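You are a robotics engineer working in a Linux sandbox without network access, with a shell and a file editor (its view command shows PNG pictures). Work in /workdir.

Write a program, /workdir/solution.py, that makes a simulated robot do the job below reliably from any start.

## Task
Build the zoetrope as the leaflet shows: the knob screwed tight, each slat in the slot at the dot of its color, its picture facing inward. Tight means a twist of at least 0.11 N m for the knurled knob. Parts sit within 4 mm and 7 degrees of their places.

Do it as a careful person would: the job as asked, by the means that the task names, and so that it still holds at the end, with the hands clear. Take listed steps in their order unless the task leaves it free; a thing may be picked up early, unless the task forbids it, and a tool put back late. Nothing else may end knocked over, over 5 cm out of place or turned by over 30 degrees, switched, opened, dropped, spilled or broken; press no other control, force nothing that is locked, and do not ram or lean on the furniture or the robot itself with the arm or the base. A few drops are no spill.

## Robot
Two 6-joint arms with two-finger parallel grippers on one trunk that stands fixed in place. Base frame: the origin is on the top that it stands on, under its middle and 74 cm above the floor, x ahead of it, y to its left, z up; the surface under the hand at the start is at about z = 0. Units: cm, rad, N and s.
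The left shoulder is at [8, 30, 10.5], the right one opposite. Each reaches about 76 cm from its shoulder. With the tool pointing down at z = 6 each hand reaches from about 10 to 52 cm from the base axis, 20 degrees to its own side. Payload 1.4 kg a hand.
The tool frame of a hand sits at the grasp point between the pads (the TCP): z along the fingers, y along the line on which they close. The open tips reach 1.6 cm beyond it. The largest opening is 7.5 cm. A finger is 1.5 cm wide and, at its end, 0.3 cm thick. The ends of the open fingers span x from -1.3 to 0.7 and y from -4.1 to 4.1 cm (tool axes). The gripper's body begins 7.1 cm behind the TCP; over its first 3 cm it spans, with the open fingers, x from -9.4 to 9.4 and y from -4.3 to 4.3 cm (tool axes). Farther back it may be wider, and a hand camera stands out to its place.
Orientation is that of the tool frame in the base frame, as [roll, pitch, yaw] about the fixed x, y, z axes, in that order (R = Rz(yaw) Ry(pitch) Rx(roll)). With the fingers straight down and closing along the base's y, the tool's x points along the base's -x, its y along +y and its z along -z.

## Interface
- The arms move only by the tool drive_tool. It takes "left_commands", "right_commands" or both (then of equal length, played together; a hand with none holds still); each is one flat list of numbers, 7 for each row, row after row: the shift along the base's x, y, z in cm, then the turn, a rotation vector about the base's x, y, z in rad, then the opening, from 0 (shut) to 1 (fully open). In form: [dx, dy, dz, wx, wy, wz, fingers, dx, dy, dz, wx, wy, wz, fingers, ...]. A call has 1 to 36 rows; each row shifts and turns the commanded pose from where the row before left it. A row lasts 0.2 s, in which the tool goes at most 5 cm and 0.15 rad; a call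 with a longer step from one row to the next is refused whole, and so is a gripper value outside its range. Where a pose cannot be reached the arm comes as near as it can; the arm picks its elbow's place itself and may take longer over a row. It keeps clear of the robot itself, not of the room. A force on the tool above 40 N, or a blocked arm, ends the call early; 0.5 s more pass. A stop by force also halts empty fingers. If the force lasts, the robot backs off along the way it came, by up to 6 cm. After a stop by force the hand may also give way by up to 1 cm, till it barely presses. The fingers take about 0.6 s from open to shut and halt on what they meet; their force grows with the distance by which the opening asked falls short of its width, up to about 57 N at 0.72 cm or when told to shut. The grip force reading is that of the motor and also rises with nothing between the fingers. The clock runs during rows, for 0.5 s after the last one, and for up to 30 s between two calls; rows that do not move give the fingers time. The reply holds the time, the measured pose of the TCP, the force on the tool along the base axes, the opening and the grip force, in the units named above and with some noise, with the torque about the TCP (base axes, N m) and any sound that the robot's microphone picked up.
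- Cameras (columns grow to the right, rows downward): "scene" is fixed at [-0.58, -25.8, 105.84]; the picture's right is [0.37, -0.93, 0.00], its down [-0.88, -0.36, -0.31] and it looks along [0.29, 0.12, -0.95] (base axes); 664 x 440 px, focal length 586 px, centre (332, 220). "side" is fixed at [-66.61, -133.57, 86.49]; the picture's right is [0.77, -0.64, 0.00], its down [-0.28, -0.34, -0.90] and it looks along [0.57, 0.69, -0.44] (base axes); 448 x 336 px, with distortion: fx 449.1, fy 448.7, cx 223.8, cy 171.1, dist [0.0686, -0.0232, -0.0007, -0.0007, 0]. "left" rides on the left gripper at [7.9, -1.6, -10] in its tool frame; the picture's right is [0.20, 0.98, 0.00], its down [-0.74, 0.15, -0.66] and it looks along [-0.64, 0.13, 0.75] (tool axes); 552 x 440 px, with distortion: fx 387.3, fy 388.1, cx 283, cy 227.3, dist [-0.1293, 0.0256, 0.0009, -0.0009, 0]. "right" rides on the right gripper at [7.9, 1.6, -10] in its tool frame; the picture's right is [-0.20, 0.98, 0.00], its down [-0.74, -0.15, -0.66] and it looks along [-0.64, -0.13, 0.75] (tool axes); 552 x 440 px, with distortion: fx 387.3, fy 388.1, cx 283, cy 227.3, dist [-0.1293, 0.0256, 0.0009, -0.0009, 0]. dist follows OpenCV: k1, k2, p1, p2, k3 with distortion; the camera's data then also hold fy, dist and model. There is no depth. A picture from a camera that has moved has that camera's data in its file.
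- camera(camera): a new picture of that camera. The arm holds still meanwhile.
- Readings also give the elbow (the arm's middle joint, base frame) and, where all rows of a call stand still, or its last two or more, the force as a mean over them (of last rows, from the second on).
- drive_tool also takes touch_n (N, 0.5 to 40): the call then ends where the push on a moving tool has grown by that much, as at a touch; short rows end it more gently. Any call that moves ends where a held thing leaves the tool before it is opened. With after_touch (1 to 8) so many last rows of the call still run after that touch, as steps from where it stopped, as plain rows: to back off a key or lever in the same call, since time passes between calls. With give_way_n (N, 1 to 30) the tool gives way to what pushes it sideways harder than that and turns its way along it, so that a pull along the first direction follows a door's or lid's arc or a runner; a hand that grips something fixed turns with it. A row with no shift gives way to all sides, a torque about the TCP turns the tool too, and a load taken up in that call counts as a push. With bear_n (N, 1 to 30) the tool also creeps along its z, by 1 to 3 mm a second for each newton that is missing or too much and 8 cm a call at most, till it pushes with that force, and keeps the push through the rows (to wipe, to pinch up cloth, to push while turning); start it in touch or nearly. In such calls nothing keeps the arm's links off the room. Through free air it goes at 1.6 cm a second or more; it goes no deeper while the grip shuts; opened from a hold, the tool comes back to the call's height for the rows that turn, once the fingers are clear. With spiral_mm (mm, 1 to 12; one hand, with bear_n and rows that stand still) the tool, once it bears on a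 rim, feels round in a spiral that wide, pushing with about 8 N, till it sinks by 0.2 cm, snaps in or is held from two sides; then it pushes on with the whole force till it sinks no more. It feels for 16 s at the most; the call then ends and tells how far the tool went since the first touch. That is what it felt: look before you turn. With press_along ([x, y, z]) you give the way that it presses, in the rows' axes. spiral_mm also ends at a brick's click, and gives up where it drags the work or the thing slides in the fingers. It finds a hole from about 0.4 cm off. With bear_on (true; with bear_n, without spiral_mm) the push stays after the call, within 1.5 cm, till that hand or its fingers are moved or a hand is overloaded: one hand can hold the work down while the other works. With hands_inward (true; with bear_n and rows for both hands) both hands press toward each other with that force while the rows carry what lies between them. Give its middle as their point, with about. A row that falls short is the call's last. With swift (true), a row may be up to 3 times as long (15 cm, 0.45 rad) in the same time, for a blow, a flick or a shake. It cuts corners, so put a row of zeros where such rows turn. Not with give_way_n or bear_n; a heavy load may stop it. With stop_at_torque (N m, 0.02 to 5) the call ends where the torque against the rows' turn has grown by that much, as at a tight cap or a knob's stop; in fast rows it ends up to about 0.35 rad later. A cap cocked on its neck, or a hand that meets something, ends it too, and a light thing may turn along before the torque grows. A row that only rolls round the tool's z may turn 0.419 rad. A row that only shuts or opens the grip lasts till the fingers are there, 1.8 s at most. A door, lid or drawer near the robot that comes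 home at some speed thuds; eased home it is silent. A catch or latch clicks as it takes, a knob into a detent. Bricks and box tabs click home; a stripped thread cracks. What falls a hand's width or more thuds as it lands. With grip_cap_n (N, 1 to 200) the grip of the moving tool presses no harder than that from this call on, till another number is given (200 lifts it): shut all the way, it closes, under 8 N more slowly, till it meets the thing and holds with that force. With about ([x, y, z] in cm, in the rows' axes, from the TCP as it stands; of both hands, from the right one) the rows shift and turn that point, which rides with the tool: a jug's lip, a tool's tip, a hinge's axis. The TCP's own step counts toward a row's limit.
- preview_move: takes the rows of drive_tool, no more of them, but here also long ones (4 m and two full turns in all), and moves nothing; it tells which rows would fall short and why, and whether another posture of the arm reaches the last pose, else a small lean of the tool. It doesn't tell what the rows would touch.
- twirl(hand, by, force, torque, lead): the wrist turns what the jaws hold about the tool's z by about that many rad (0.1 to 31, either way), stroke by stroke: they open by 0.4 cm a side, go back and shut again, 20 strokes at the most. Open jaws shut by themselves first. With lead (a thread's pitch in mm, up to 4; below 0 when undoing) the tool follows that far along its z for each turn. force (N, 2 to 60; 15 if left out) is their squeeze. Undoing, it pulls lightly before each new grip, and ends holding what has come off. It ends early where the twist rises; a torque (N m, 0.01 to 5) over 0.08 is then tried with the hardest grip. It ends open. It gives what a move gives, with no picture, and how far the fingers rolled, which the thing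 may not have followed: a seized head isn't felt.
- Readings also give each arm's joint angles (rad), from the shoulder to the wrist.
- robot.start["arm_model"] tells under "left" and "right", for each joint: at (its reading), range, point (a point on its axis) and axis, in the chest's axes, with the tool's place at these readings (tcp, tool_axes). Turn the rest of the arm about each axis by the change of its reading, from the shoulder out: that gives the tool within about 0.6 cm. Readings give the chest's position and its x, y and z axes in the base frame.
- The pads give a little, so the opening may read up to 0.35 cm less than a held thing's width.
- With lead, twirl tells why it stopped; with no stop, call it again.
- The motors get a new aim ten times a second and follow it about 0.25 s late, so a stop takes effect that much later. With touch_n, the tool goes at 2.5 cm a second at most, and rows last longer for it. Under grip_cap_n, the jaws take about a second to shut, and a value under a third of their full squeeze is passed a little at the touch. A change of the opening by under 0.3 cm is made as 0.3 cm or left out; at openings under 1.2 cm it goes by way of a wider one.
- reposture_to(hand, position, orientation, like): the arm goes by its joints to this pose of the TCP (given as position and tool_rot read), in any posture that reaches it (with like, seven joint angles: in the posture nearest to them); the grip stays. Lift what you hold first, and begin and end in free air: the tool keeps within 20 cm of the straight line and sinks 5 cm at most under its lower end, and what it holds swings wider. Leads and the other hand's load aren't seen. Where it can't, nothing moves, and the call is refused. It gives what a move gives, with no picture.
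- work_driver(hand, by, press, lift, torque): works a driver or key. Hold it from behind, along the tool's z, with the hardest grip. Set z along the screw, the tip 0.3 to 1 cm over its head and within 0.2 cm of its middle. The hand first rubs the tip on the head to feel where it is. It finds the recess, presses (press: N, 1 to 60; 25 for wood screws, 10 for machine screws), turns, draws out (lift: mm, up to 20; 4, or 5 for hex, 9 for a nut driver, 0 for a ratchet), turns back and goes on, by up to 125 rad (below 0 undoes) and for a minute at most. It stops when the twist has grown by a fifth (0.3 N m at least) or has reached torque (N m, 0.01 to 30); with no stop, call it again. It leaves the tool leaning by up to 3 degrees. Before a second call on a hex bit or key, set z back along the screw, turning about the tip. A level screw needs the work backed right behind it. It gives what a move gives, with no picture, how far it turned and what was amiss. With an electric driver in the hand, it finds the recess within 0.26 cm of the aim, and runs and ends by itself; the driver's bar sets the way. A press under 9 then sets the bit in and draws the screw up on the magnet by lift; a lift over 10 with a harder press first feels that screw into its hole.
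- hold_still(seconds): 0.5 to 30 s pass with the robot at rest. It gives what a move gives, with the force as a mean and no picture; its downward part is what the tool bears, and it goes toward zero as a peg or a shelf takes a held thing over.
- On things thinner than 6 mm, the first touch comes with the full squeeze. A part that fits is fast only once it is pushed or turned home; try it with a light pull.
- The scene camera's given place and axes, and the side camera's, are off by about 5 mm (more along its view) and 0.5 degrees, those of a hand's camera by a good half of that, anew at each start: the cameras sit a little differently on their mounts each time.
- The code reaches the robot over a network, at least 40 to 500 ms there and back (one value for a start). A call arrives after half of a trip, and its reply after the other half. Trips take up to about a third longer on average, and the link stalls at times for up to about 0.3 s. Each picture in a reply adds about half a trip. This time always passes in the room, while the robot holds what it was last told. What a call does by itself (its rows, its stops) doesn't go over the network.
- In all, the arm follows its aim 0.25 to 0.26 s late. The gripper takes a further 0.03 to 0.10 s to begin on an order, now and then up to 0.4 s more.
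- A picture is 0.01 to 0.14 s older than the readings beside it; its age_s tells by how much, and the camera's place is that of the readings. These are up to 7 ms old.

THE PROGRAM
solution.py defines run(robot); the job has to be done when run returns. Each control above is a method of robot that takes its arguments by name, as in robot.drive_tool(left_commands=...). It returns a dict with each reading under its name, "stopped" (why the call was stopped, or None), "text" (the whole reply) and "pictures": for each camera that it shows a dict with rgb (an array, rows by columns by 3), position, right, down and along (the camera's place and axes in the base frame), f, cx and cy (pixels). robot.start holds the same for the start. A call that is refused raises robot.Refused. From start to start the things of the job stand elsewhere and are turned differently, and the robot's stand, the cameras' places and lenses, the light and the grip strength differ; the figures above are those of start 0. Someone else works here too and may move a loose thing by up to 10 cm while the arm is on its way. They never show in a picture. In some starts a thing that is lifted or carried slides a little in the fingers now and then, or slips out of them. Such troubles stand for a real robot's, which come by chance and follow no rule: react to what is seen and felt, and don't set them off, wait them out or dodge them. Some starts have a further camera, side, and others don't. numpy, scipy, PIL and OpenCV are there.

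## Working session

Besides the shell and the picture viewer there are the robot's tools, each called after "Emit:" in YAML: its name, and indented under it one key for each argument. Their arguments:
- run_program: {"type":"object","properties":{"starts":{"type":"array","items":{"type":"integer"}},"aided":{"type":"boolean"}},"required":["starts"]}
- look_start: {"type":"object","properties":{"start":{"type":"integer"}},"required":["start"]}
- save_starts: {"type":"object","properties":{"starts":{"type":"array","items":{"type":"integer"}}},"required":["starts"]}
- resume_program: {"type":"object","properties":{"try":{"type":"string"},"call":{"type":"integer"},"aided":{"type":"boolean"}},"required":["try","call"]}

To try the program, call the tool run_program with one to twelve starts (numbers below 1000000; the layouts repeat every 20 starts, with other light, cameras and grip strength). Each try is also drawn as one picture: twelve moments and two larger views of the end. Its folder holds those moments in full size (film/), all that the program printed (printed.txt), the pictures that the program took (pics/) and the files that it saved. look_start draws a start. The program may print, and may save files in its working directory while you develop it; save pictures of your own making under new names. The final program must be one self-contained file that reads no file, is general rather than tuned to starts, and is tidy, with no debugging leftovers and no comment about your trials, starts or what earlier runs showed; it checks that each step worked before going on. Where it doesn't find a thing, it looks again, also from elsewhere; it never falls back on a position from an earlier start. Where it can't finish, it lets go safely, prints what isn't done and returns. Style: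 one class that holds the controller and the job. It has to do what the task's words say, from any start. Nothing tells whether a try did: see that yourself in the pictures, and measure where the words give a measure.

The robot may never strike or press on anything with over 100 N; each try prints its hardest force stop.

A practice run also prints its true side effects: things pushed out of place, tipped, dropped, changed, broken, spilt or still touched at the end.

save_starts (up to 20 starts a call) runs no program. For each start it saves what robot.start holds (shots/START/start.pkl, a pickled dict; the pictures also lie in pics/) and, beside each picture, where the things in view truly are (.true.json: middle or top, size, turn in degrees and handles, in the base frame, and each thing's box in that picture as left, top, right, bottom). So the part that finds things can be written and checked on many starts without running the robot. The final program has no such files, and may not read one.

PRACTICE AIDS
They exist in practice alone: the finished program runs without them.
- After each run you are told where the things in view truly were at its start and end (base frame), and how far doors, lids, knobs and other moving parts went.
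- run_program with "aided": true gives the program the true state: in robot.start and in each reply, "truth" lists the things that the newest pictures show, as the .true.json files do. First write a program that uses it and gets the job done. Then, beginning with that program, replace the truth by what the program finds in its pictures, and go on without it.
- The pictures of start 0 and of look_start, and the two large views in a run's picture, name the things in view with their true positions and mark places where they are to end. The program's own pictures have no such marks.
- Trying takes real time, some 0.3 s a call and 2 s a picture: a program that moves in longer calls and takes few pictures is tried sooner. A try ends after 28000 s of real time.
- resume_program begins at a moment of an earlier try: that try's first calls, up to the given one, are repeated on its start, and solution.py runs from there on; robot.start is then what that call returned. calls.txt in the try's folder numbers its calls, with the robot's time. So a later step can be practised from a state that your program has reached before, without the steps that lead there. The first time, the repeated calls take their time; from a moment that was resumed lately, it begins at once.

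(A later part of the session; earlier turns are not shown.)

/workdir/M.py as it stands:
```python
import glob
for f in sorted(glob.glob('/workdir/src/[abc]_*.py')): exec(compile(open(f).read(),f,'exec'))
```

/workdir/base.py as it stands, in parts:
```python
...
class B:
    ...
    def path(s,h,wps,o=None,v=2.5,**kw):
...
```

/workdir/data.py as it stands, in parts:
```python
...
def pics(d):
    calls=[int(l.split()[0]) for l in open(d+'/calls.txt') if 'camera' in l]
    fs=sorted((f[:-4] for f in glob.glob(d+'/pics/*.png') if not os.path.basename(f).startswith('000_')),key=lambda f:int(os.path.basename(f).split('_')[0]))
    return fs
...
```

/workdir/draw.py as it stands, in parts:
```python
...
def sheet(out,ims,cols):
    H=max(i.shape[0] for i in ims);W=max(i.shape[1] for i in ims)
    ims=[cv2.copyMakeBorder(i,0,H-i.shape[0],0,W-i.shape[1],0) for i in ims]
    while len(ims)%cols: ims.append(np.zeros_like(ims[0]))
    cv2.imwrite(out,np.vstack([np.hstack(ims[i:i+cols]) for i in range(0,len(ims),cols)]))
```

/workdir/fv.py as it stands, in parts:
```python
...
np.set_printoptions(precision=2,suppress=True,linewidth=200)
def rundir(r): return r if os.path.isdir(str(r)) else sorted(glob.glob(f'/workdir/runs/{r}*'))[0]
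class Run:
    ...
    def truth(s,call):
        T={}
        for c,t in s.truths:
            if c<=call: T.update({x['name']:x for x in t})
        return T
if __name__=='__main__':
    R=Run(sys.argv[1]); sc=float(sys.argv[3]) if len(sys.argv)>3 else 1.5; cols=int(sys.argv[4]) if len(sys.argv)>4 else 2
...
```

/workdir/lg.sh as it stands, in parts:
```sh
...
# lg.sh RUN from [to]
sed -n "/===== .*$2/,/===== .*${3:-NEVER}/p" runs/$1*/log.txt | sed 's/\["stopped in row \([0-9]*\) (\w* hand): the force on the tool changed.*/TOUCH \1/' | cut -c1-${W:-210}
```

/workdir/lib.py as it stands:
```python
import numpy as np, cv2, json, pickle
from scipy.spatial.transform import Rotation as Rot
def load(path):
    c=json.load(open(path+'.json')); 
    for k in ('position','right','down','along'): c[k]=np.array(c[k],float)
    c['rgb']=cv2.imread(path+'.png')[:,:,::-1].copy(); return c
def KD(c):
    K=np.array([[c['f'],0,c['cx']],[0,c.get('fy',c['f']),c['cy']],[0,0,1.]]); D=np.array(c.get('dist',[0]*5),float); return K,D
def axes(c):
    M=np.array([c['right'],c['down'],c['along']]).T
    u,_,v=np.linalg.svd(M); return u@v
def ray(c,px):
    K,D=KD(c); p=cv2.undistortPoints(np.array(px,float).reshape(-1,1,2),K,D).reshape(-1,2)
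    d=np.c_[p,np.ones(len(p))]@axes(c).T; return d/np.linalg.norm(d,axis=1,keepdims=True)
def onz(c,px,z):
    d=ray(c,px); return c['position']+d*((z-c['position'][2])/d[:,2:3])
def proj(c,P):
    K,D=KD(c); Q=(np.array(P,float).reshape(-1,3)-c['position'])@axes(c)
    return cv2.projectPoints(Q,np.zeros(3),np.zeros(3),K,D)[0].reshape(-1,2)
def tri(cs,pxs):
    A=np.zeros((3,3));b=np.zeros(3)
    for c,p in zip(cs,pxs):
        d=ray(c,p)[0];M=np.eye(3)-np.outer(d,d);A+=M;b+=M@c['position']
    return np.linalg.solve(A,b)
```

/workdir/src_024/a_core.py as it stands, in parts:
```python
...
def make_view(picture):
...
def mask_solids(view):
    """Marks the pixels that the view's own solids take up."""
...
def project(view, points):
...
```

Emit:
run_program:
  starts: [1004,43,65,150]
  aided: true

```text
start 1004: the program ran to its end; ended at 395 s after 263 calls; force stops 0; side effects: none; picture: runs/025_start1004/film.png
truly, at the start (base frame, cm): zoetrope foot middle [23.9, -9.3, 4.6], turned 8.0 degrees; brass bearing middle [20.0, -35.6, 1.1], turned 79.0 degrees; slotted disc middle [32.2, -43.2, 1.9], turned -101.0 degrees; red slat middle [25.1, 15.3, 5.4], turned -90.0 degrees; orange slat middle [38.3, 22.3, 5.4], turned -90.0 degrees; yellow slat middle [18.5, 22.3, 5.4], turned -90.0 degrees; green slat middle [31.7, 15.3, 5.4], turned -90.0 degrees; teal slat middle [18.5, 8.3, 5.4], turned -90.0 degrees; blue slat middle [38.3, 8.3, 5.4], turned -90.0 degrees; purple slat middle [25.1, 8.3, 5.4], turned -90.0 degrees; pink slat middle [18.5, 15.3, 5.4], turned -90.0 degrees; brown slat middle [31.7, 22.3, 5.4], turned -90.0 degrees; white slat middle [25.1, 22.3, 5.4], turned -90.0 degrees; knurled knob middle [18.0,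 -45.4, 1.5], turned 79.0 degrees; green audio plug middle [39.1, 33.4, 1.1], turned 90.0 degrees; green audio plug middle [34.1, 31.0, 1.1], turned 90.0 degrees
truly, at the end (base frame, cm): zoetrope foot middle [20.5, -7.4, 4.6], turned 8.0 degrees; brass bearing middle [22.1, -31.7, 1.1], turned 86.0 degrees; slotted disc middle [32.1, -43.1, 1.9], turned -101.0 degrees; red slat middle [25.1, 15.3, 5.4], turned -90.0 degrees; orange slat middle [38.3, 22.3, 5.4], turned -90.0 degrees; yellow slat middle [18.5, 22.3, 5.4], turned -90.0 degrees; green slat middle [31.7, 15.3, 5.4], turned -90.0 degrees; teal slat middle [18.5, 8.3, 5.4], turned -90.0 degrees; blue slat middle [38.3, 8.3, 5.4], turned -90.0 degrees; purple slat middle [25.1, 8.3, 5.4], turned -90.0 degrees; pink slat middle [18.5, 15.3, 5.4], turned -90.0 degrees; brown slat middle [31.7, 22.3, 5.4], turned -90.0 degrees; white slat middle [25.1, 22.3, 5.4], turned -90.0 degrees; knurled knob middle [18.0, -45.4, 1.5], turned 79.0 degrees; yellow audio plug middle [34.1, 44.2, 1.1], turned 90.0 degrees; yellow audio lead middle [26.1, 45.6, 0.6]
earing slipped out of the right hand
mounting the bearing: the bearing slipped out of the right hand
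mounting the bearing: the right hand was stopped: stopped in row 4 (right hand): the held thing left the tool; the commanded pose is now the measured one
mounting the bearing: the right hand was stopped: stopped in row 1 (right hand): the force on the tool changed by as much as was asked; the commanded pose now lies on the row's line, as far along as the tool got
mounting the bearing: the right hand was stopped: stopped in row 2 (right hand): the force on the tool changed by as much as was asked; the commanded pose now lies on the row's line, as far along as the tool got
mounting the bearing: the right hand was stopped: stopped in row 2 (right hand): the force on the tool changed by as much as was asked; the commanded pose now lies on the row's line, as far along as the tool got
mounting the bearing: the right hand missed the bearing
mounting the bearing: the right hand was stopped: stopped in row 2 (right hand): the force on the tool changed by as much as was asked; the commanded pose now lies on the row's line, as far along as the tool got
mounting the bearing: the right hand was stopped: stopped in row 2 (right hand): the force on the tool changed by as much as was asked; the commanded pose now lies on the row's line, as far along as the tool got
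mounting the bearing: the right hand was stopped: stopped in row 2 (right hand): the force on the tool changed by as much as was asked; the commanded pose now lies on the row's line, as far along as the tool got
mounting the bearing: the right hand was stopped: stopped in row 2 (right hand): the force on the tool changed by as much as was asked; the commanded pose now lies on the row's line, as far along as the tool got
mounting the bearing: the right hand was stopped: stopped in row 1 (right hand): the force on the tool changed by as much as was asked; the commanded pose now lies on the row's line, as far along as the tool got
mounting the bearing: the right hand was stopped: stopped in row 1 (right hand): the force on the tool changed by as much as was asked; the commanded pose now lies on the row's line, as far along as the tool got
mounting the bearing: the right hand was stopped: stopped in row 2 (right hand): the force on the tool changed by as much as was asked; the commanded pose now lies on the row's line, as far along as the tool got
Not done: mounting the bearing, mounting the disc, mounting the knob

start 43: the program ran to its end; ended at 635 s after 489 calls; force stops 1, the hardest at 43 N; side effects: none; picture: runs/025_start43/film.png
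truly, at the start (base frame, cm): zoetrope foot middle [33.1, -17.5, 4.6], turned 143.0 degrees; brass bearing middle [25.4, -39.0, 1.1], turned 95.0 degrees; slotted disc middle [39.3, -42.7, 1.9], turned -85.0 degrees; red slat middle [32.1, 9.9, 5.4], turned -88.0 degrees; orange slat middle [45.0, 17.4, 5.4], turned -88.0 degrees; yellow slat middle [25.3, 16.6, 5.4], turned -88.0 degrees; green slat middle [38.7, 10.2, 5.4], turned -88.0 degrees; teal slat middle [25.8, 2.6, 5.4], turned -88.0 degrees; blue slat middle [45.6, 3.4, 5.4], turned -88.0 degrees; purple slat middle [32.4, 2.9, 5.4], turned -88.0 degrees; pink slat middle [25.5, 9.6, 5.4], turned -88.0 degrees; brown slat middle [38.4, 17.2, 5.4], turned -88.0 degrees; white slat middle [31.9, 16.9, 5.4], turned -88.0 degrees; knurled knob middle [26.3, -48.9, 1.5], turned 95.0 degrees; red audio plug middle [39.1, 30.4, 1.1], turned 90.0 degrees; green audio plug middle [39.1, 26.0, 1.1], turned 90.0 degrees
truly, at the end (base frame, cm): zoetrope foot middle [20.2, -11.8, 4.6], turned 142.0 degrees; brass bearing middle [20.2, -11.8, 4.2], turned -116.0 degrees; slotted disc middle [20.2, -11.8, 6.4], turned -22.0 degrees; red slat middle [32.1, 9.9, 5.4], turned -88.0 degrees; orange slat middle [45.0, 17.4, 5.4], turned -88.0 degrees; yellow slat middle [25.3, 16.6, 5.4], turned -88.0 degrees; green slat middle [38.7, 10.2, 5.4], turned -88.0 degrees; teal slat middle [25.8, 2.6, 5.4], turned -88.0 degrees; blue slat middle [45.6, 3.4, 5.4], turned -88.0 degrees; purple slat middle [32.4, 2.9, 5.4], turned -88.0 degrees; pink slat middle [25.5, 9.6, 5.4], turned -88.0 degrees; brown slat middle [38.4, 17.2, 5.4], turned -88.0 degrees; white slat middle [31.9, 16.9, 5.4], turned -88.0 degrees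; knurled knob middle [20.2, -11.8, 9.7], turned -32.0 degrees; yellow audio lead middle [31.1, 40.6, 0.6]; zoetrope tray middle [35.3, -43.0, 0.6], turned -85.0 degrees
mounting the bearing: the bearing slipped out of the right hand
mounting the bearing: the right hand missed the bearing
mounting the bearing: the bearing slipped out of the right hand
mounting the bearing: the bearing slipped out of the right hand
mounting the bearing: the bearing slipped out of the right hand
mounting the knob: the knob slipped out of the right hand
mounting the knob: the knob slipped out of the right hand
mounting the knob: the knob slipped out of the right hand
mounting the knob: the right hand was stopped: stopped in row 15 (right hand): the force on the tool passed its limit at 43 N (the readings are from after the stop); the commanded pose is now the measured one
freeing the hands: the right hand was stopped: out of reach
mounting the knob: the right hand was stopped: out of reach
freeing the hands: the right hand was stopped: out of reach
mounting the knob: the right hand was stopped: out of reach
freeing the hands: the right hand was stopped: out of reach
mounting the knob: the right hand was stopped: out of reach
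freeing the hands: the right hand was stopped: out of reach
mounting the knob: the right hand was stopped: out of reach
freeing the hands: the right hand was stopped: out of reach
mounting the knob: the right hand was stopped: out of reach
freeing the hands: the right hand was stopped: out of reach
mounting the knob: the right hand was stopped: out of reach
freeing the hands: the right hand was stopped: out of reach
mounting the knob: the right hand was stopped: out of reach
The zoetrope is built.

start 65: the program ran to its end; ended at 620 s after 502 calls; force stops 0; side effects: none; picture: runs/025_start65/film.png
truly, at the start (base frame, cm): zoetrope foot middle [29.1, -18.7, 4.6], turned -124.0 degrees; brass bearing middle [26.0, -42.5, 1.1], turned 84.0 degrees; slotted disc middle [38.9, -48.9, 1.9], turned -96.0 degrees; red slat middle [28.3, 9.9, 5.4], turned -88.0 degrees; orange slat middle [41.4, 17.3, 5.4], turned -88.0 degrees; yellow slat middle [21.6, 16.7, 5.4], turned -88.0 degrees; green slat middle [34.9, 10.1, 5.4], turned -88.0 degrees; teal slat middle [21.9, 2.7, 5.4], turned -88.0 degrees; blue slat middle [41.7, 3.3, 5.4], turned -88.0 degrees; purple slat middle [28.5, 2.9, 5.4], turned -88.0 degrees; pink slat middle [21.8, 9.7, 5.4], turned -88.0 degrees; brown slat middle [34.8, 17.1, 5.4], turned -88.0 degrees; white slat middle [28.2, 16.9, 5.4], turned -88.0 degrees; knurled knob middle [24.9, -52.4, 1.5], turned 84.0 degrees; red audio plug middle [39.1, 30.4, 1.1], turned 90.0 degrees; green audio plug middle [39.1, 26.0, 1.1], turned 90.0 degrees
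truly, at the end (base frame, cm): zoetrope foot middle [20.4, -12.1, 4.6], turned -125.0 degrees; brass bearing middle [20.3, -12.1, 4.2], turned 0.0 degrees; slotted disc middle [20.4, -12.1, 6.4], turned -16.0 degrees; red slat middle [28.3, 9.9, 5.4], turned -88.0 degrees; orange slat middle [41.4, 17.3, 5.4], turned -88.0 degrees; yellow slat middle [21.6, 16.7, 5.4], turned -88.0 degrees; green slat middle [34.9, 10.1, 5.4], turned -88.0 degrees; teal slat middle [21.9, 2.7, 5.4], turned -88.0 degrees; blue slat middle [41.7, 3.3, 5.4], turned -88.0 degrees; purple slat middle [28.5, 2.9, 5.4], turned -88.0 degrees; pink slat middle [21.8, 9.7, 5.4], turned -88.0 degrees; brown slat middle [34.8, 17.1, 5.4], turned -88.0 degrees; white slat middle [28.2, 16.9, 5.4], turned -88.0 degrees; knurled knob middle [23.6, -51.3, 1.5], turned -84.0 degrees; yellow audio lead middle [31.1, 40.6, 0.6]; zoetrope tray middle [35.3, -48.5, 0.6], turned -96.0 degrees
mounting the bearing: the bearing slipped out of the right hand
mounting the bearing: the bearing slipped out of the right hand
mounting the bearing: the bearing slipped out of the right hand
mounting the bearing: the bearing slipped out of the right hand
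mounting the bearing: the bearing doesn't stand up
mounting the knob: the knob is not where it was
mounting the knob: the knob slipped out of the right hand
mounting the knob: the right hand was stopped: stopped in row 1 (right hand): the force on the tool changed by as much as was asked; the commanded pose now lies on the row's line, as far along as the tool got
mounting the knob: the right hand was stopped: stopped in row 1 (right hand): the force on the tool changed by as much as was asked; the commanded pose now lies on the row's line, as far along as the tool got
mounting the knob: the right hand was stopped: stopped in row 1 (right hand): the force on the tool changed by as much as was asked; the commanded pose now lies on the row's line, as far along as the tool got
mounting the knob: the right hand was stopped: stopped in row 2 (right hand): the force on the tool changed by as much as was asked; the commanded pose now lies on the row's line, as far along as the tool got
mounting the knob: the right hand was stopped: stopped in row 1 (right hand): the force on the tool changed by as much as was asked; the commanded pose now lies on the row's line, as far along as the tool got
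mounting the knob: the right hand was stopped: stopped in row 1 (right hand): the force on the tool changed by as much as was asked; the commanded pose now lies on the row's line, as far along as the tool got
mounting the knob: the right hand was stopped: stopped in row 1 (right hand): the force on the tool changed by as much as was asked; the commanded pose now lies on the row's line, as far along as the tool got
mounting the knob: the knob slipped out of the right hand
mounting the knob: the right hand missed the knob
mounting the knob: the knob is not where it was
mounting the knob: the right hand missed the knob
mounting the knob: the right hand was stopped: stopped in row 1 (right hand): the force on the tool changed by as much as was asked; the commanded pose now lies on the row's line, as far along as the tool got
Not done: mounting the knob

start 150: the program ran to its end; ended at 979 s after 644 calls; force stops 4, the hardest at 52 N; side effects: none; picture: runs/025_start150/film.png
truly, at the start (base frame, cm): zoetrope foot middle [30.4, -7.9, 4.6], turned 37.0 degrees; brass bearing middle [25.0, -34.5, 1.1], turned 90.0 degrees; slotted disc middle [38.5, -39.5, 1.9], turned -90.0 degrees; red slat middle [32.0, 19.2, 5.4], turned -89.0 degrees; orange slat middle [45.1, 26.4, 5.4], turned -89.0 degrees; yellow slat middle [25.3, 26.1, 5.4], turned -89.0 degrees; green slat middle [38.6, 19.3, 5.4], turned -89.0 degrees; teal slat middle [25.6, 12.1, 5.4], turned -89.0 degrees; blue slat middle [45.4, 12.4, 5.4], turned -89.0 degrees; purple slat middle [32.2, 12.2, 5.4], turned -89.0 degrees; pink slat middle [25.4, 19.1, 5.4], turned -89.0 degrees; brown slat middle [38.3, 26.3, 5.4], turned -89.0 degrees; white slat middle [31.9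, 26.2, 5.4], turned -89.0 degrees; knurled knob middle [25.0, -44.5, 1.5], turned 90.0 degrees; green audio plug middle [39.1, 36.0, 1.1], turned 90.0 degrees; green audio plug middle [44.1, 38.4, 1.1], turned 90.0 degrees
truly, at the end (base frame, cm): zoetrope foot middle [20.3, -5.9, 4.6], turned 39.0 degrees; brass bearing middle [20.3, -5.8, 4.2], turned -156.0 degrees; slotted disc middle [20.3, -5.9, 6.4], turned 0.0 degrees; red slat middle [32.1, 19.2, 5.4], turned -89.0 degrees; orange slat middle [45.1, 26.4, 5.4], turned -89.0 degrees; yellow slat middle [25.3, 26.1, 5.4], turned -89.0 degrees; green slat middle [38.6, 19.3, 5.4], turned -89.0 degrees; teal slat middle [25.6, 12.1, 5.4], turned -89.0 degrees; blue slat middle [45.4, 12.4, 5.4], turned -89.0 degrees; purple slat middle [32.2, 12.2, 5.4], turned -89.0 degrees; pink slat middle [25.5, 19.1, 5.4], turned -89.0 degrees; brown slat middle [38.2, 26.3, 5.4], turned -89.0 degrees; white slat middle [31.9, 26.2, 5.4], turned -89.0 degrees; knurled knob middle [20.3, -5.9, 9.7], turned 170.0 degrees; blue audio lead middle [31.1, 46.2, 0.6]; red audio lead middle [31.1, 41.8, 0.6]
mounting the bearing: the bearing slipped out of the right hand
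mounting the bearing: the right hand was stopped: stopped in row 2 (right hand): the force on the tool changed by as much as was asked; the commanded pose now lies on the row's line, as far along as the tool got
mounting the bearing: the right hand missed the bearing
mounting the bearing: the bearing doesn't stand up
mounting the bearing: the bearing doesn't stand up
mounting the bearing: the right hand missed the bearing
mounting the bearing: the right hand missed the bearing
mounting the bearing: the bearing slipped out of the right hand
mounting the bearing: the bearing slipped out of the right hand
mounting the bearing: the bearing slipped out of the right hand
mounting the disc: the disc slipped out of the right hand
mounting the knob: the knob slipped out of the right hand
mounting the knob: the knob slipped out of the right hand
mounting the knob: the knob slipped out of the right hand
mounting the knob: the right hand was stopped: stopped in row 4 (right hand): the force on the tool passed its limit at 45 N (the readings are from after the stop); the commanded pose is now the measured one
mounting the knob: the right hand was stopped: stopped in row 4 (right hand): the force on the tool passed its limit at 45 N (the readings are from after the stop); the commanded pose is now the measured one
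mounting the knob: the right hand was stopped: stopped in row 4 (right hand): the force on the tool passed its limit at 45 N (the readings are from after the stop); the commanded pose is now the measured one
mounting the knob: the right hand was stopped: stopped in row 4 (right hand): the force on the tool passed its limit at 52 N (the readings are from after the stop); the commanded pose is now the measured one
mounting the knob: the right hand doesn't get to the knob
The zoetrope is built.
```

```bash
cd /workdir && for s in 1004 43 65 150; do echo "## $s"; grep -E "DROP|STATE|MISHAP" runs/025_start$s/log.txt | sed 's/the right hand was stopped: //; s/the force on the tool//; s/array//; s/mounting the//' | cut -c1-135 | uniq -f2 | head -42; done
```

```text
## 1004
[54 t82] DROP bearing at [ 22.96 -31.74   6.2 ] d 4.9
[55 t84] MISHAP  bearing the bearing slipped out of the right hand
[67 t102] STATE 67 bearing None [([22.0, -32.8, 1.1], 85.0, 0)]
[75 t113] DROP bearing at [ 21.65 -29.77   6.2 ] d 4.8
[76 t115] MISHAP  bearing the bearing slipped out of the right hand
[88 t132] STATE 88 bearing (([ 22.16, -31.88,   0.24]), 24, 121) [([22.0, -31.7, 1.1], 90.0, 0)]
[95 t142] MISHAP  bearing stopped in row 4 (right hand): the held thing left the tool; the commanded pose is now the measured one
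[107 t160] STATE 107 bearing None [([22.1, -31.7, 1.1], 86.0, 0)]
[110 t165] MISHAP  bearing stopped in row 1 (right hand):  changed by as much as was asked; the commanded pose now lies on the row's li
[123 t183] STATE 123 bearing None [([22.1, -31.7, 1.1], 86.0, 0)]
[126 t188] MISHAP  bearing stopped in row 2 (right hand):  changed by as much as was asked; the commanded pose now lies on the row's li
[137 t204] STATE 137 bearing None [([22.1, -31.7, 1.1], 86.0, 0)]
[140 t209] MISHAP  bearing stopped in row 2 (right hand):  changed by as much as was asked; the commanded pose now lies on the row's li
[151 t225] STATE 151 bearing (([ 22.23, -31.47,   1.27]), 120, -60) [([22.1, -31.7, 1.1], 86.0, 0)]
[157 t235] MISHAP  bearing the right hand missed the bearing
[169 t252] STATE 169 bearing None [([22.1, -31.7, 1.1], 86.0, 0)]
[172 t258] MISHAP  bearing stopped in row 2 (right hand):  changed by as much as was asked; the commanded pose now lies on the row's li
[183 t274] STATE 183 bearing None [([22.1, -31.7, 1.1], 86.0, 0)]
[186 t279] MISHAP  bearing stopped in row 2 (right hand):  changed by as much as was asked; the commanded pose now lies on the row's li
[197 t295] STATE 197 bearing None [([22.1, -31.7, 1.1], 86.0, 0)]
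[200 t300] MISHAP  bearing stopped in row 2 (right hand):  changed by as much as was asked; the commanded pose now lies on the row's li
[211 t317] STATE 211 bearing None [([22.1, -31.7, 1.1], 86.0, 0)]
[214 t322] MISHAP  bearing stopped in row 2 (right hand):  changed by as much as was asked; the commanded pose now lies on the row's li
[225 t338] STATE 225 bearing None [([22.1, -31.7, 1.1], 86.0, 0)]
[230 t344] MISHAP  bearing stopped in row 1 (right hand):  changed by as much as was asked; the commanded pose now lies on the row's li
[241 t361] STATE 241 bearing None [([22.1, -31.7, 1.1], 86.0, 0)]
[246 t367] MISHAP  bearing stopped in row 1 (right hand):  changed by as much as was asked; the commanded pose now lies on the row's li
[257 t384] STATE 257 bearing None [([22.1, -31.7, 1.1], 86.0, 0)]
[260 t389] MISHAP  bearing stopped in row 2 (right hand):  changed by as much as was asked; the commanded pose now lies on the row's li
## 43
[56 t76] DROP bearing at [ 23.88 -31.25   6.2 ] d 7.4
[57 t77] MISHAP  bearing the bearing slipped out of the right hand
[69 t93] STATE 69 bearing None [([24.5, -33.2, 1.5], 113.0, 22)]
[73 t97] STATE 73 bearing None [([24.5, -33.2, 1.5], 113.0, 22)]
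[75 t100] STATE 75 bearing (([ 24.69, -33.18,   1.39]), 22, -83) [([24.5, -33.2, 1.5], 113.0, 22)]
[87 t125] STATE 87 bearing (([ 25.29, -38.91,   1.42]), 114, -56) [([25.4, -39.1, 1.1], 51.0, 0)]
[93 t133] MISHAP  bearing the right hand missed the bearing
[105 t149] STATE 105 bearing None [([25.4, -39.1, 1.1], 51.0, 0)]
[113 t159] DROP bearing at [ 23.88 -31.37   6.2 ] d 5.8
[114 t160] MISHAP  bearing the bearing slipped out of the right hand
[126 t176] STATE 126 bearing None [([24.4, -33.1, 1.5], 74.0, 24)]
[130 t180] STATE 130 bearing None [([24.4, -33.1, 1.5], 74.0, 24)]
[132 t183] STATE 132 bearing (([ 24.54, -33.05,   1.42]), 24, -84) [([24.4, -33.1, 1.5], 74.0, 24)]
[144 t208] STATE 144 bearing (([ 25.41, -39.72,   0.17]), 29, 120) [([25.1, -39.1, 1.1], 14.0, 0)]
[156 t224] STATE 156 bearing (([ 25.75, -39.03,   0.28]), 28, 126) [([25.4, -38.6, 1.1], -11.0, 0)]
[168 t240] STATE 168 bearing None [([25.3, -38.4, 1.1], -43.0, 0)]
[182 t253] DROP bearing at [ 23.85 -31.14   6.2 ] d 6.9
[183 t255] MISHAP  bearing the bearing slipped out of the right hand
[197 t272] STATE 197 bearing None [([24.4, -33.3, 1.5], -27.0, 20)]
[201 t275] STATE 201 bearing (([ 26.37, -48.76,   1.72]), 8, 100) [([24.4, -33.3, 1.5], -27.0, 20)]
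[213 t292] STATE 213 bearing None [([24.4, -33.3, 1.5], -27.0, 20)]
[217 t294] STATE 217 bearing None [([24.4, -33.3, 1.5], -27.0, 20)]
[219 t296] STATE 219 bearing (([ 24.49, -33.28,   1.43]), 21, -82) [([24.4, -33.3, 1.5], -27.0, 20)]
[231 t321] STATE 231 bearing None [([30.0, -37.6, 1.1], -43.0, 180)]
[235 t323] STATE 235 bearing None [([30.0, -37.6, 1.1], -43.0, 180)]
[237 t325] STATE 237 bearing (([ 30.37, -38.03,   0.17]), 28, 127) [([30.0, -37.6, 1.1], -43.0, 180)]
[249 t342] STATE 249 bearing (([ 25.89, -39.57,   1.9 ]), 32, 136) [([25.4, -38.8, 3.2], -83.0, 180)]
[261 t358] STATE 261 bearing None [([26.8, -41.8, 1.1], 165.0, 0)]
[265 t360] STATE 265 bearing None [([26.8, -41.8, 1.1], 165.0, 0)]
[274 t373] DROP bearing at [ 22.25 -21.56  14.  ] d 15.9
[275 t374] MISHAP  bearing the bearing slipped out of the right hand
[286 t390] STATE 286 bearing (([ 25.25, -37.93,   1.07]), 17, 76) [([22.4, -23.2, 0.7], -145.0, 0)]
[298 t408] STATE 298 bearing None [([22.4, -23.2, 0.7], -145.0, 0)]
[302 t412] STATE 302 bearing None [([22.4, -23.2, 0.7], -145.0, 0)]
[361 t478] DROP knob at [ 24.21 -33.39   6.2 ] d 4.6
[362 t479] MISHAP  knob the knob slipped out of the right hand
[372 t492] STATE 372 knob None [([24.7, -35.6, 1.5], 107.0, 0)]
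[381 t504] DROP knob at [ 22.67 -23.58  14.  ] d 13.9
[382 t505] MISHAP  knob the knob slipped out of the right hand
[393 t516] STATE 393 knob None [([23.0, -25.0, 1.1], 138.0, 0)]
[397 t520] STATE 397 knob None [([23.0, -25.0, 1.1], 138.0, 0)]
[405 t531] DROP knob at [ 21.33 -17.34  14.  ] d 21.3
## 65
[56 t71] DROP bearing at [ 24.71 -36.15   6.2 ] d 6.1
[57 t72] MISHAP  bearing the bearing slipped out of the right hand
[69 t88] STATE 69 bearing None [([25.4, -39.4, 1.1], 93.0, 0)]
[77 t96] DROP bearing at [ 25.12 -37.54   6.2 ] d 5.2
[78 t98] MISHAP  bearing the bearing slipped out of the right hand
[90 t113] STATE 90 bearing None [([25.5, -39.3, 1.1], 100.0, 0)]
[98 t122] DROP bearing at [ 24.47 -33.52   6.2 ] d 7.4
[99 t123] MISHAP  bearing the bearing slipped out of the right hand
[111 t139] STATE 111 bearing None [([24.9, -35.5, 1.8], 110.0, 0)]
[122 t151] DROP bearing at [ 21.3 -17.8  14. ] d 23.5
[123 t152] MISHAP  bearing the bearing slipped out of the right hand
[134 t168] STATE 134 bearing None [([24.5, -23.8, 0.7], -33.0, 0)]
[138 t171] STATE 138 bearing (([ 25.01, -52.48,   1.8 ]), 9, 90) [([24.5, -23.8, 0.7], -33.0, 0)]
[150 t186] STATE 150 bearing (([ 25.74, -42.37,   1.82]), 8, 103) [([24.5, -23.8, 0.7], -33.0, 0)]
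[162 t199] STATE 162 bearing (([ 25.74, -42.3 ,   2.56]), 32, 109) [([24.5, -23.8, 0.7], -33.0, 0)]
[174 t214] STATE 174 bearing None [([24.5, -23.8, 0.7], -33.0, 0)]
[178 t215] STATE 178 bearing (([ 25.81, -41.48,   1.94]), 10, 109) [([24.5, -23.8, 0.7], -33.0, 0)]
[190 t229] STATE 190 bearing (([ 25.87, -42.62,   1.82]), 9, 104) [([24.5, -23.8, 0.7], -33.0, 0)]
[190 t229] MISHAP  bearing the bearing doesn't stand up
[200 t242] STATE 200 bearing None [([24.5, -23.8, 0.7], -33.0, 0)]
[204 t244] STATE 204 bearing None [([24.5, -23.8, 0.7], -33.0, 0)]
[206 t247] STATE 206 bearing None [([24.5, -23.8, 0.7], -33.0, 0)]
[257 t301] MISHAP  knob the knob is not where it was
[276 t323] DROP knob at [ 22.96 -42.12   6.22] d 8.8
[277 t324] MISHAP  knob the knob slipped out of the right hand
[287 t337] STATE 287 knob None [([23.4, -44.6, 1.5], 44.0, 0)]
[294 t346] STATE 294 knob None [([23.4, -44.6, 1.5], 44.0, 0)]
[297 t350] MISHAP  knob stopped in row 1 (right hand):  changed by as much as was asked; the commanded pose now lies on the row's line,
[306 t363] STATE 306 knob None [([23.4, -44.6, 1.5], 44.0, 0)]
[309 t367] MISHAP  knob stopped in row 1 (right hand):  changed by as much as was asked; the commanded pose now lies on the row's line,
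[318 t380] STATE 318 knob None [([23.4, -44.6, 1.5], 44.0, 0)]
[321 t384] MISHAP  knob stopped in row 1 (right hand):  changed by as much as was asked; the commanded pose now lies on the row's line,
[330 t397] STATE 330 knob None [([23.4, -44.6, 1.5], 44.0, 0)]
[333 t401] MISHAP  knob stopped in row 2 (right hand):  changed by as much as was asked; the commanded pose now lies on the row's line,
[342 t414] STATE 342 knob None [([23.4, -44.6, 1.5], 44.0, 0)]
[345 t418] MISHAP  knob stopped in row 1 (right hand):  changed by as much as was asked; the commanded pose now lies on the row's line,
[354 t430] STATE 354 knob None [([23.4, -44.6, 1.5], 44.0, 0)]
[357 t434] MISHAP  knob stopped in row 1 (right hand):  changed by as much as was asked; the commanded pose now lies on the row's line,
[366 t448] STATE 366 knob None [([23.4, -44.6, 1.5], 44.0, 0)]
[369 t452] MISHAP  knob stopped in row 1 (right hand):  changed by as much as was asked; the commanded pose now lies on the row's line,
[378 t465] STATE 378 knob (([ 23.47, -44.18,   2.66]), 28, 98) [([23.4, -44.6, 1.5], 44.0, 0)]
[390 t481] STATE 390 knob None [([24.3, -50.9, 1.5], 0.0, 0)]
## 150
[58 t92] DROP bearing at [ 23.58 -28.3    6.2 ] d 6.2
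[59 t94] MISHAP  bearing the bearing slipped out of the right hand
[71 t113] STATE 71 bearing None [([24.3, -29.8, 1.1], 106.0, 0)]
[74 t118] MISHAP  bearing stopped in row 2 (right hand):  changed by as much as was asked; the commanded pose now lies on the row's lin
[85 t135] STATE 85 bearing (([ 24.36, -31.22,   0.29]), 29, 145) [([24.3, -29.8, 1.1], 106.0, 0)]
[97 t155] STATE 97 bearing (([ 24.96, -34.74,   1.09]), 117, -63) [([25.1, -34.1, 1.1], 67.0, 0)]
[103 t164] MISHAP  bearing the right hand missed the bearing
[115 t183] STATE 115 bearing (([ 25.75, -34.1 ,   1.31]), 53, 138) [([25.9, -33.4, 1.1], 68.0, 0)]
[127 t205] STATE 127 bearing (([ 24.99, -34.23,   0.38]), 20, 111) [([24.9, -33.1, 1.1], 37.0, 0)]
[139 t225] STATE 139 bearing (([ 24.98, -35.13,   1.21]), 54, 131) [([25.2, -34.4, 1.1], 28.0, 0)]
[151 t245] STATE 151 bearing (([ 24.82, -34.1 ,   1.28]), 28, 119) [([24.9, -33.4, 1.1], -1.0, 0)]
[163 t263] STATE 163 bearing (([ 25.19, -35.01,   0.71]), 29, 133) [([25.1, -34.1, 1.1], -13.0, 0)]
[163 t263] MISHAP  bearing the bearing doesn't stand up
[173 t280] STATE 173 bearing (([ 24.94, -34.74,   1.2 ]), 52, 129) [([25.1, -34.1, 1.1], -13.0, 0)]
[185 t298] STATE 185 bearing (([ 25.09, -34.16,   0.98]), 44, 122) [([24.9, -33.1, 1.1], -38.0, 0)]
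[197 t318] STATE 197 bearing (([ 25.03, -34.61,   0.99]), 28, 131) [([25.0, -33.7, 1.1], -56.0, 0)]
[209 t336] STATE 209 bearing (([ 24.91, -34.74,   1.04]), 54, 127) [([25.0, -34.1, 1.1], -82.0, 0)]
[221 t356] STATE 221 bearing (([ 25.01, -34.06,   0.44]), 21, 110) [([24.9, -33.0, 1.1], -106.0, 0)]
[221 t356] MISHAP  bearing the bearing doesn't stand up
[231 t372] STATE 231 bearing (([ 24.84, -33.63,   1.27]), 121, -69) [([24.9, -33.0, 1.1], -106.0, 0)]
[237 t382] MISHAP  bearing the right hand missed the bearing
[249 t401] STATE 249 bearing (([ 24.95, -33.99,   1.13]), 46, 121) [([24.8, -33.0, 1.1], -106.0, 0)]
[261 t420] STATE 261 bearing (([ 24.8 , -33.44,   2.27]), 32, 122) [([25.1, -33.2, 1.1], -119.0, 0)]
[273 t440] STATE 273 bearing (([ 24.97, -34.71,   1.13]), 117, -65) [([25.0, -34.1, 1.1], -137.0, 0)]
[279 t449] MISHAP  bearing the right hand missed the bearing
[291 t468] STATE 291 bearing (([ 25.26, -35.06,   0.77]), 45, 127) [([25.1, -33.9, 1.1], -137.0, 0)]
[303 t488] STATE 303 bearing (([ 25.59, -34.83,   0.02]), 29, 141) [([25.2, -33.6, 1.1], -163.0, 0)]
[315 t508] STATE 315 bearing None [([25.2, -34.5, 1.1], 160.0, 0)]
[323 t520] DROP bearing at [ 24.11 -30.01   6.2 ] d 4.8
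[324 t521] MISHAP  bearing the bearing slipped out of the right hand
[336 t540] STATE 336 bearing None [([24.4, -31.0, 1.1], 172.0, 0)]
[346 t553] DROP bearing at [ 23.75 -28.14   6.2 ] d 6.9
[347 t555] MISHAP  bearing the bearing slipped out of the right hand
[359 t573] STATE 359 bearing (([ 23.96, -30.76,   0.59]), 27, 125) [([24.1, -29.4, 1.1], 167.0, 0)]
[371 t593] STATE 371 bearing None [([24.9, -33.9, 1.1], 144.0, 0)]
[380 t609] DROP bearing at [20.74 -9.26 14.  ] d 25.7
[381 t610] MISHAP  bearing the bearing slipped out of the right hand
[394 t631] STATE 394 bearing None [([22.8, -17.7, 0.7], -176.0, 180)]
[398 t636] STATE 398 bearing None [([22.8, -17.7, 0.7], -176.0, 180)]
[437 t685] MISHAP  disc the disc slipped out of the right hand
[483 t751] DROP knob at [ 23.44 -38.02   6.2 ] d 7.1
[484 t753] MISHAP  knob the knob slipped out of the right hand
```

```bash
cd /workdir && cat > t_fall.py <<'E'
from fv import *
import M
def states(runs):
    out=[]
    for d in sorted(sum((glob.glob(f'runs/{r}*') for r in runs),[])):
        if not os.path.exists(d+'/states.pkl'): continue
        R=Run(d)
        for s in pickle.load(open(d+'/states.pkl','rb')):
            v=make_view(load(R.pics[s['call']])); vars(v).update(s['view']); mask_solids(v)
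            T=R.truth(s['call']); s['all']={k.split()[-1]:x for k,x in T.items() if k in('brass bearing','knurled knob')}
            s['view']=v; s['id']=f"{d[5:8]}_{d.split('start')[1]}:{s['call']}"; out.append(s)
    return out
def crop(v,p,n=56,sc=2.2,text=''):
    x,y=project(v,np.array(p,float)).astype(int); im=cv2.copyMakeBorder(v.rgb.astype(np.uint8)[:,:,::-1],400,400,400,400,0)
    x=np.clip(x,-300,800);y=np.clip(y,-300,700)
    im=cv2.resize(im[y+400-n:y+400+n,x+400-n:x+400+n],None,fx=sc,fy=sc,interpolation=cv2.INTER_CUBIC); cv2.putText(im,text,(2,12),0,.4,(0,255,255),1); return im
if __name__=='__main__':
    S=states(['025']); print(len(S))
    seen=set(); ims=[]
    for s in S:
        t=s['truth'][0]; key=(s['id'].split(':')[0],tuple(np.round(t['centre'][:2],0)),t['tilt'])
        if np.linalg.norm(np.array(t['centre'][:2])-s['pose'][0][:2])>3.5 or key in seen: continue
        seen.add(key); ims.append(crop(s['view'],t['centre'],45,1.9,f"{s['id'][4:]} t{t['tilt']} z{t['centre'][2]}"))
    sheet('v/a.png',ims,8); print(len(ims))
E
python3 t_fall.py; for s in 43 150; do echo "## $s"; grep -E "DROP|STATE|MISHAP" runs/025_start$s/log.txt | sed 's/the right hand was stopped: //; s/the force on the tool//; s/array//; s/mounting the//' | cut -c1-135 | tail -n +42 | head -22; done
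```

```text
112
31
## 43
[405 t531] DROP knob at [ 21.33 -17.34  14.  ] d 21.3
[406 t532] MISHAP  knob the knob slipped out of the right hand
[415 t540] STATE 415 knob (([ 21.31, -21.95,   1.32]), 177, 20) [([21.3, -22.1, 1.1], -179.0, 180)]
[418 t546] MISHAP  knob stopped in row 15 (right hand):  passed its limit at 43 N (the readings are from after the stop); the commanded
[419 t546] MISHAP freeing the hands out of reach
[420 t547] MISHAP  knob out of reach
[421 t548] MISHAP freeing the hands out of reach
[422 t549] MISHAP  knob out of reach
[423 t550] MISHAP freeing the hands out of reach
[424 t551] MISHAP  knob out of reach
[425 t552] MISHAP freeing the hands out of reach
[426 t553] MISHAP  knob out of reach
[427 t554] MISHAP freeing the hands out of reach
[428 t554] MISHAP  knob out of reach
[429 t555] MISHAP freeing the hands out of reach
[430 t556] MISHAP  knob out of reach
[431 t557] MISHAP freeing the hands out of reach
[432 t558] MISHAP  knob out of reach
[441 t566] STATE 441 knob (([ 21.68, -22.06,   0.73]), 160, -30) [([21.3, -22.1, 1.1], -179.0, 180)]
[453 t588] STATE 453 knob (([ 25.26, -39.22,   1.54]), 89, -85) [([25.2, -39.5, 1.6], -171.0, 88)]
[465 t606] STATE 465 knob None [([25.2, -38.8, 1.5], -109.0, 0)]
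## 150
[484 t753] MISHAP  knob the knob slipped out of the right hand
[494 t769] STATE 494 knob None [([24.0, -38.9, 1.5], 104.0, 0)]
[498 t774] STATE 498 knob None [([24.0, -38.9, 1.5], 104.0, 0)]
[506 t787] DROP knob at [ 22.59 -28.3    6.2 ] d 17.1
[507 t788] MISHAP  knob the knob slipped out of the right hand
[517 t803] STATE 517 knob None [([22.9, -29.7, 1.5], 133.0, 0)]
[521 t808] STATE 521 knob (([ 22.8 , -30.89,   0.6 ]), 27, 129) [([22.9, -29.7, 1.5], 133.0, 0)]
[533 t830] STATE 533 knob None [([25.2, -43.8, 1.5], 75.0, 0)]
[550 t853] DROP knob at [ 21.61 -15.93  14.  ] d 28.9
[551 t854] MISHAP  knob the knob slipped out of the right hand
[560 t867] STATE 560 knob None [([21.5, -17.6, 1.1], 148.0, 0)]
[564 t874] STATE 564 knob None [([21.5, -17.6, 1.1], 148.0, 0)]
[565 t877] MISHAP  knob stopped in row 4 (right hand):  passed its limit at 45 N (the readings are from after the stop); the commanded 
[574 t887] STATE 574 knob None [([21.5, -17.6, 1.1], 148.0, 0)]
[575 t890] MISHAP  knob stopped in row 4 (right hand):  passed its limit at 45 N (the readings are from after the stop); the commanded 
[584 t901] STATE 584 knob None [([21.5, -17.6, 1.1], 148.0, 0)]
[585 t904] MISHAP  knob stopped in row 4 (right hand):  passed its limit at 45 N (the readings are from after the stop); the commanded 
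[594 t914] STATE 594 knob None [([21.5, -17.6, 1.1], 148.0, 0)]
[595 t918] MISHAP  knob stopped in row 4 (right hand):  passed its limit at 52 N (the readings are from after the stop); the commanded 
[604 t928] STATE 604 knob None [([21.5, -17.6, 1.1], 148.0, 0)]
[614 t938] MISHAP  knob the right hand doesn't get to the knob
[623 t949] STATE 623 knob None [([21.5, -17.6, 1.1], 148.0, 0)]
```

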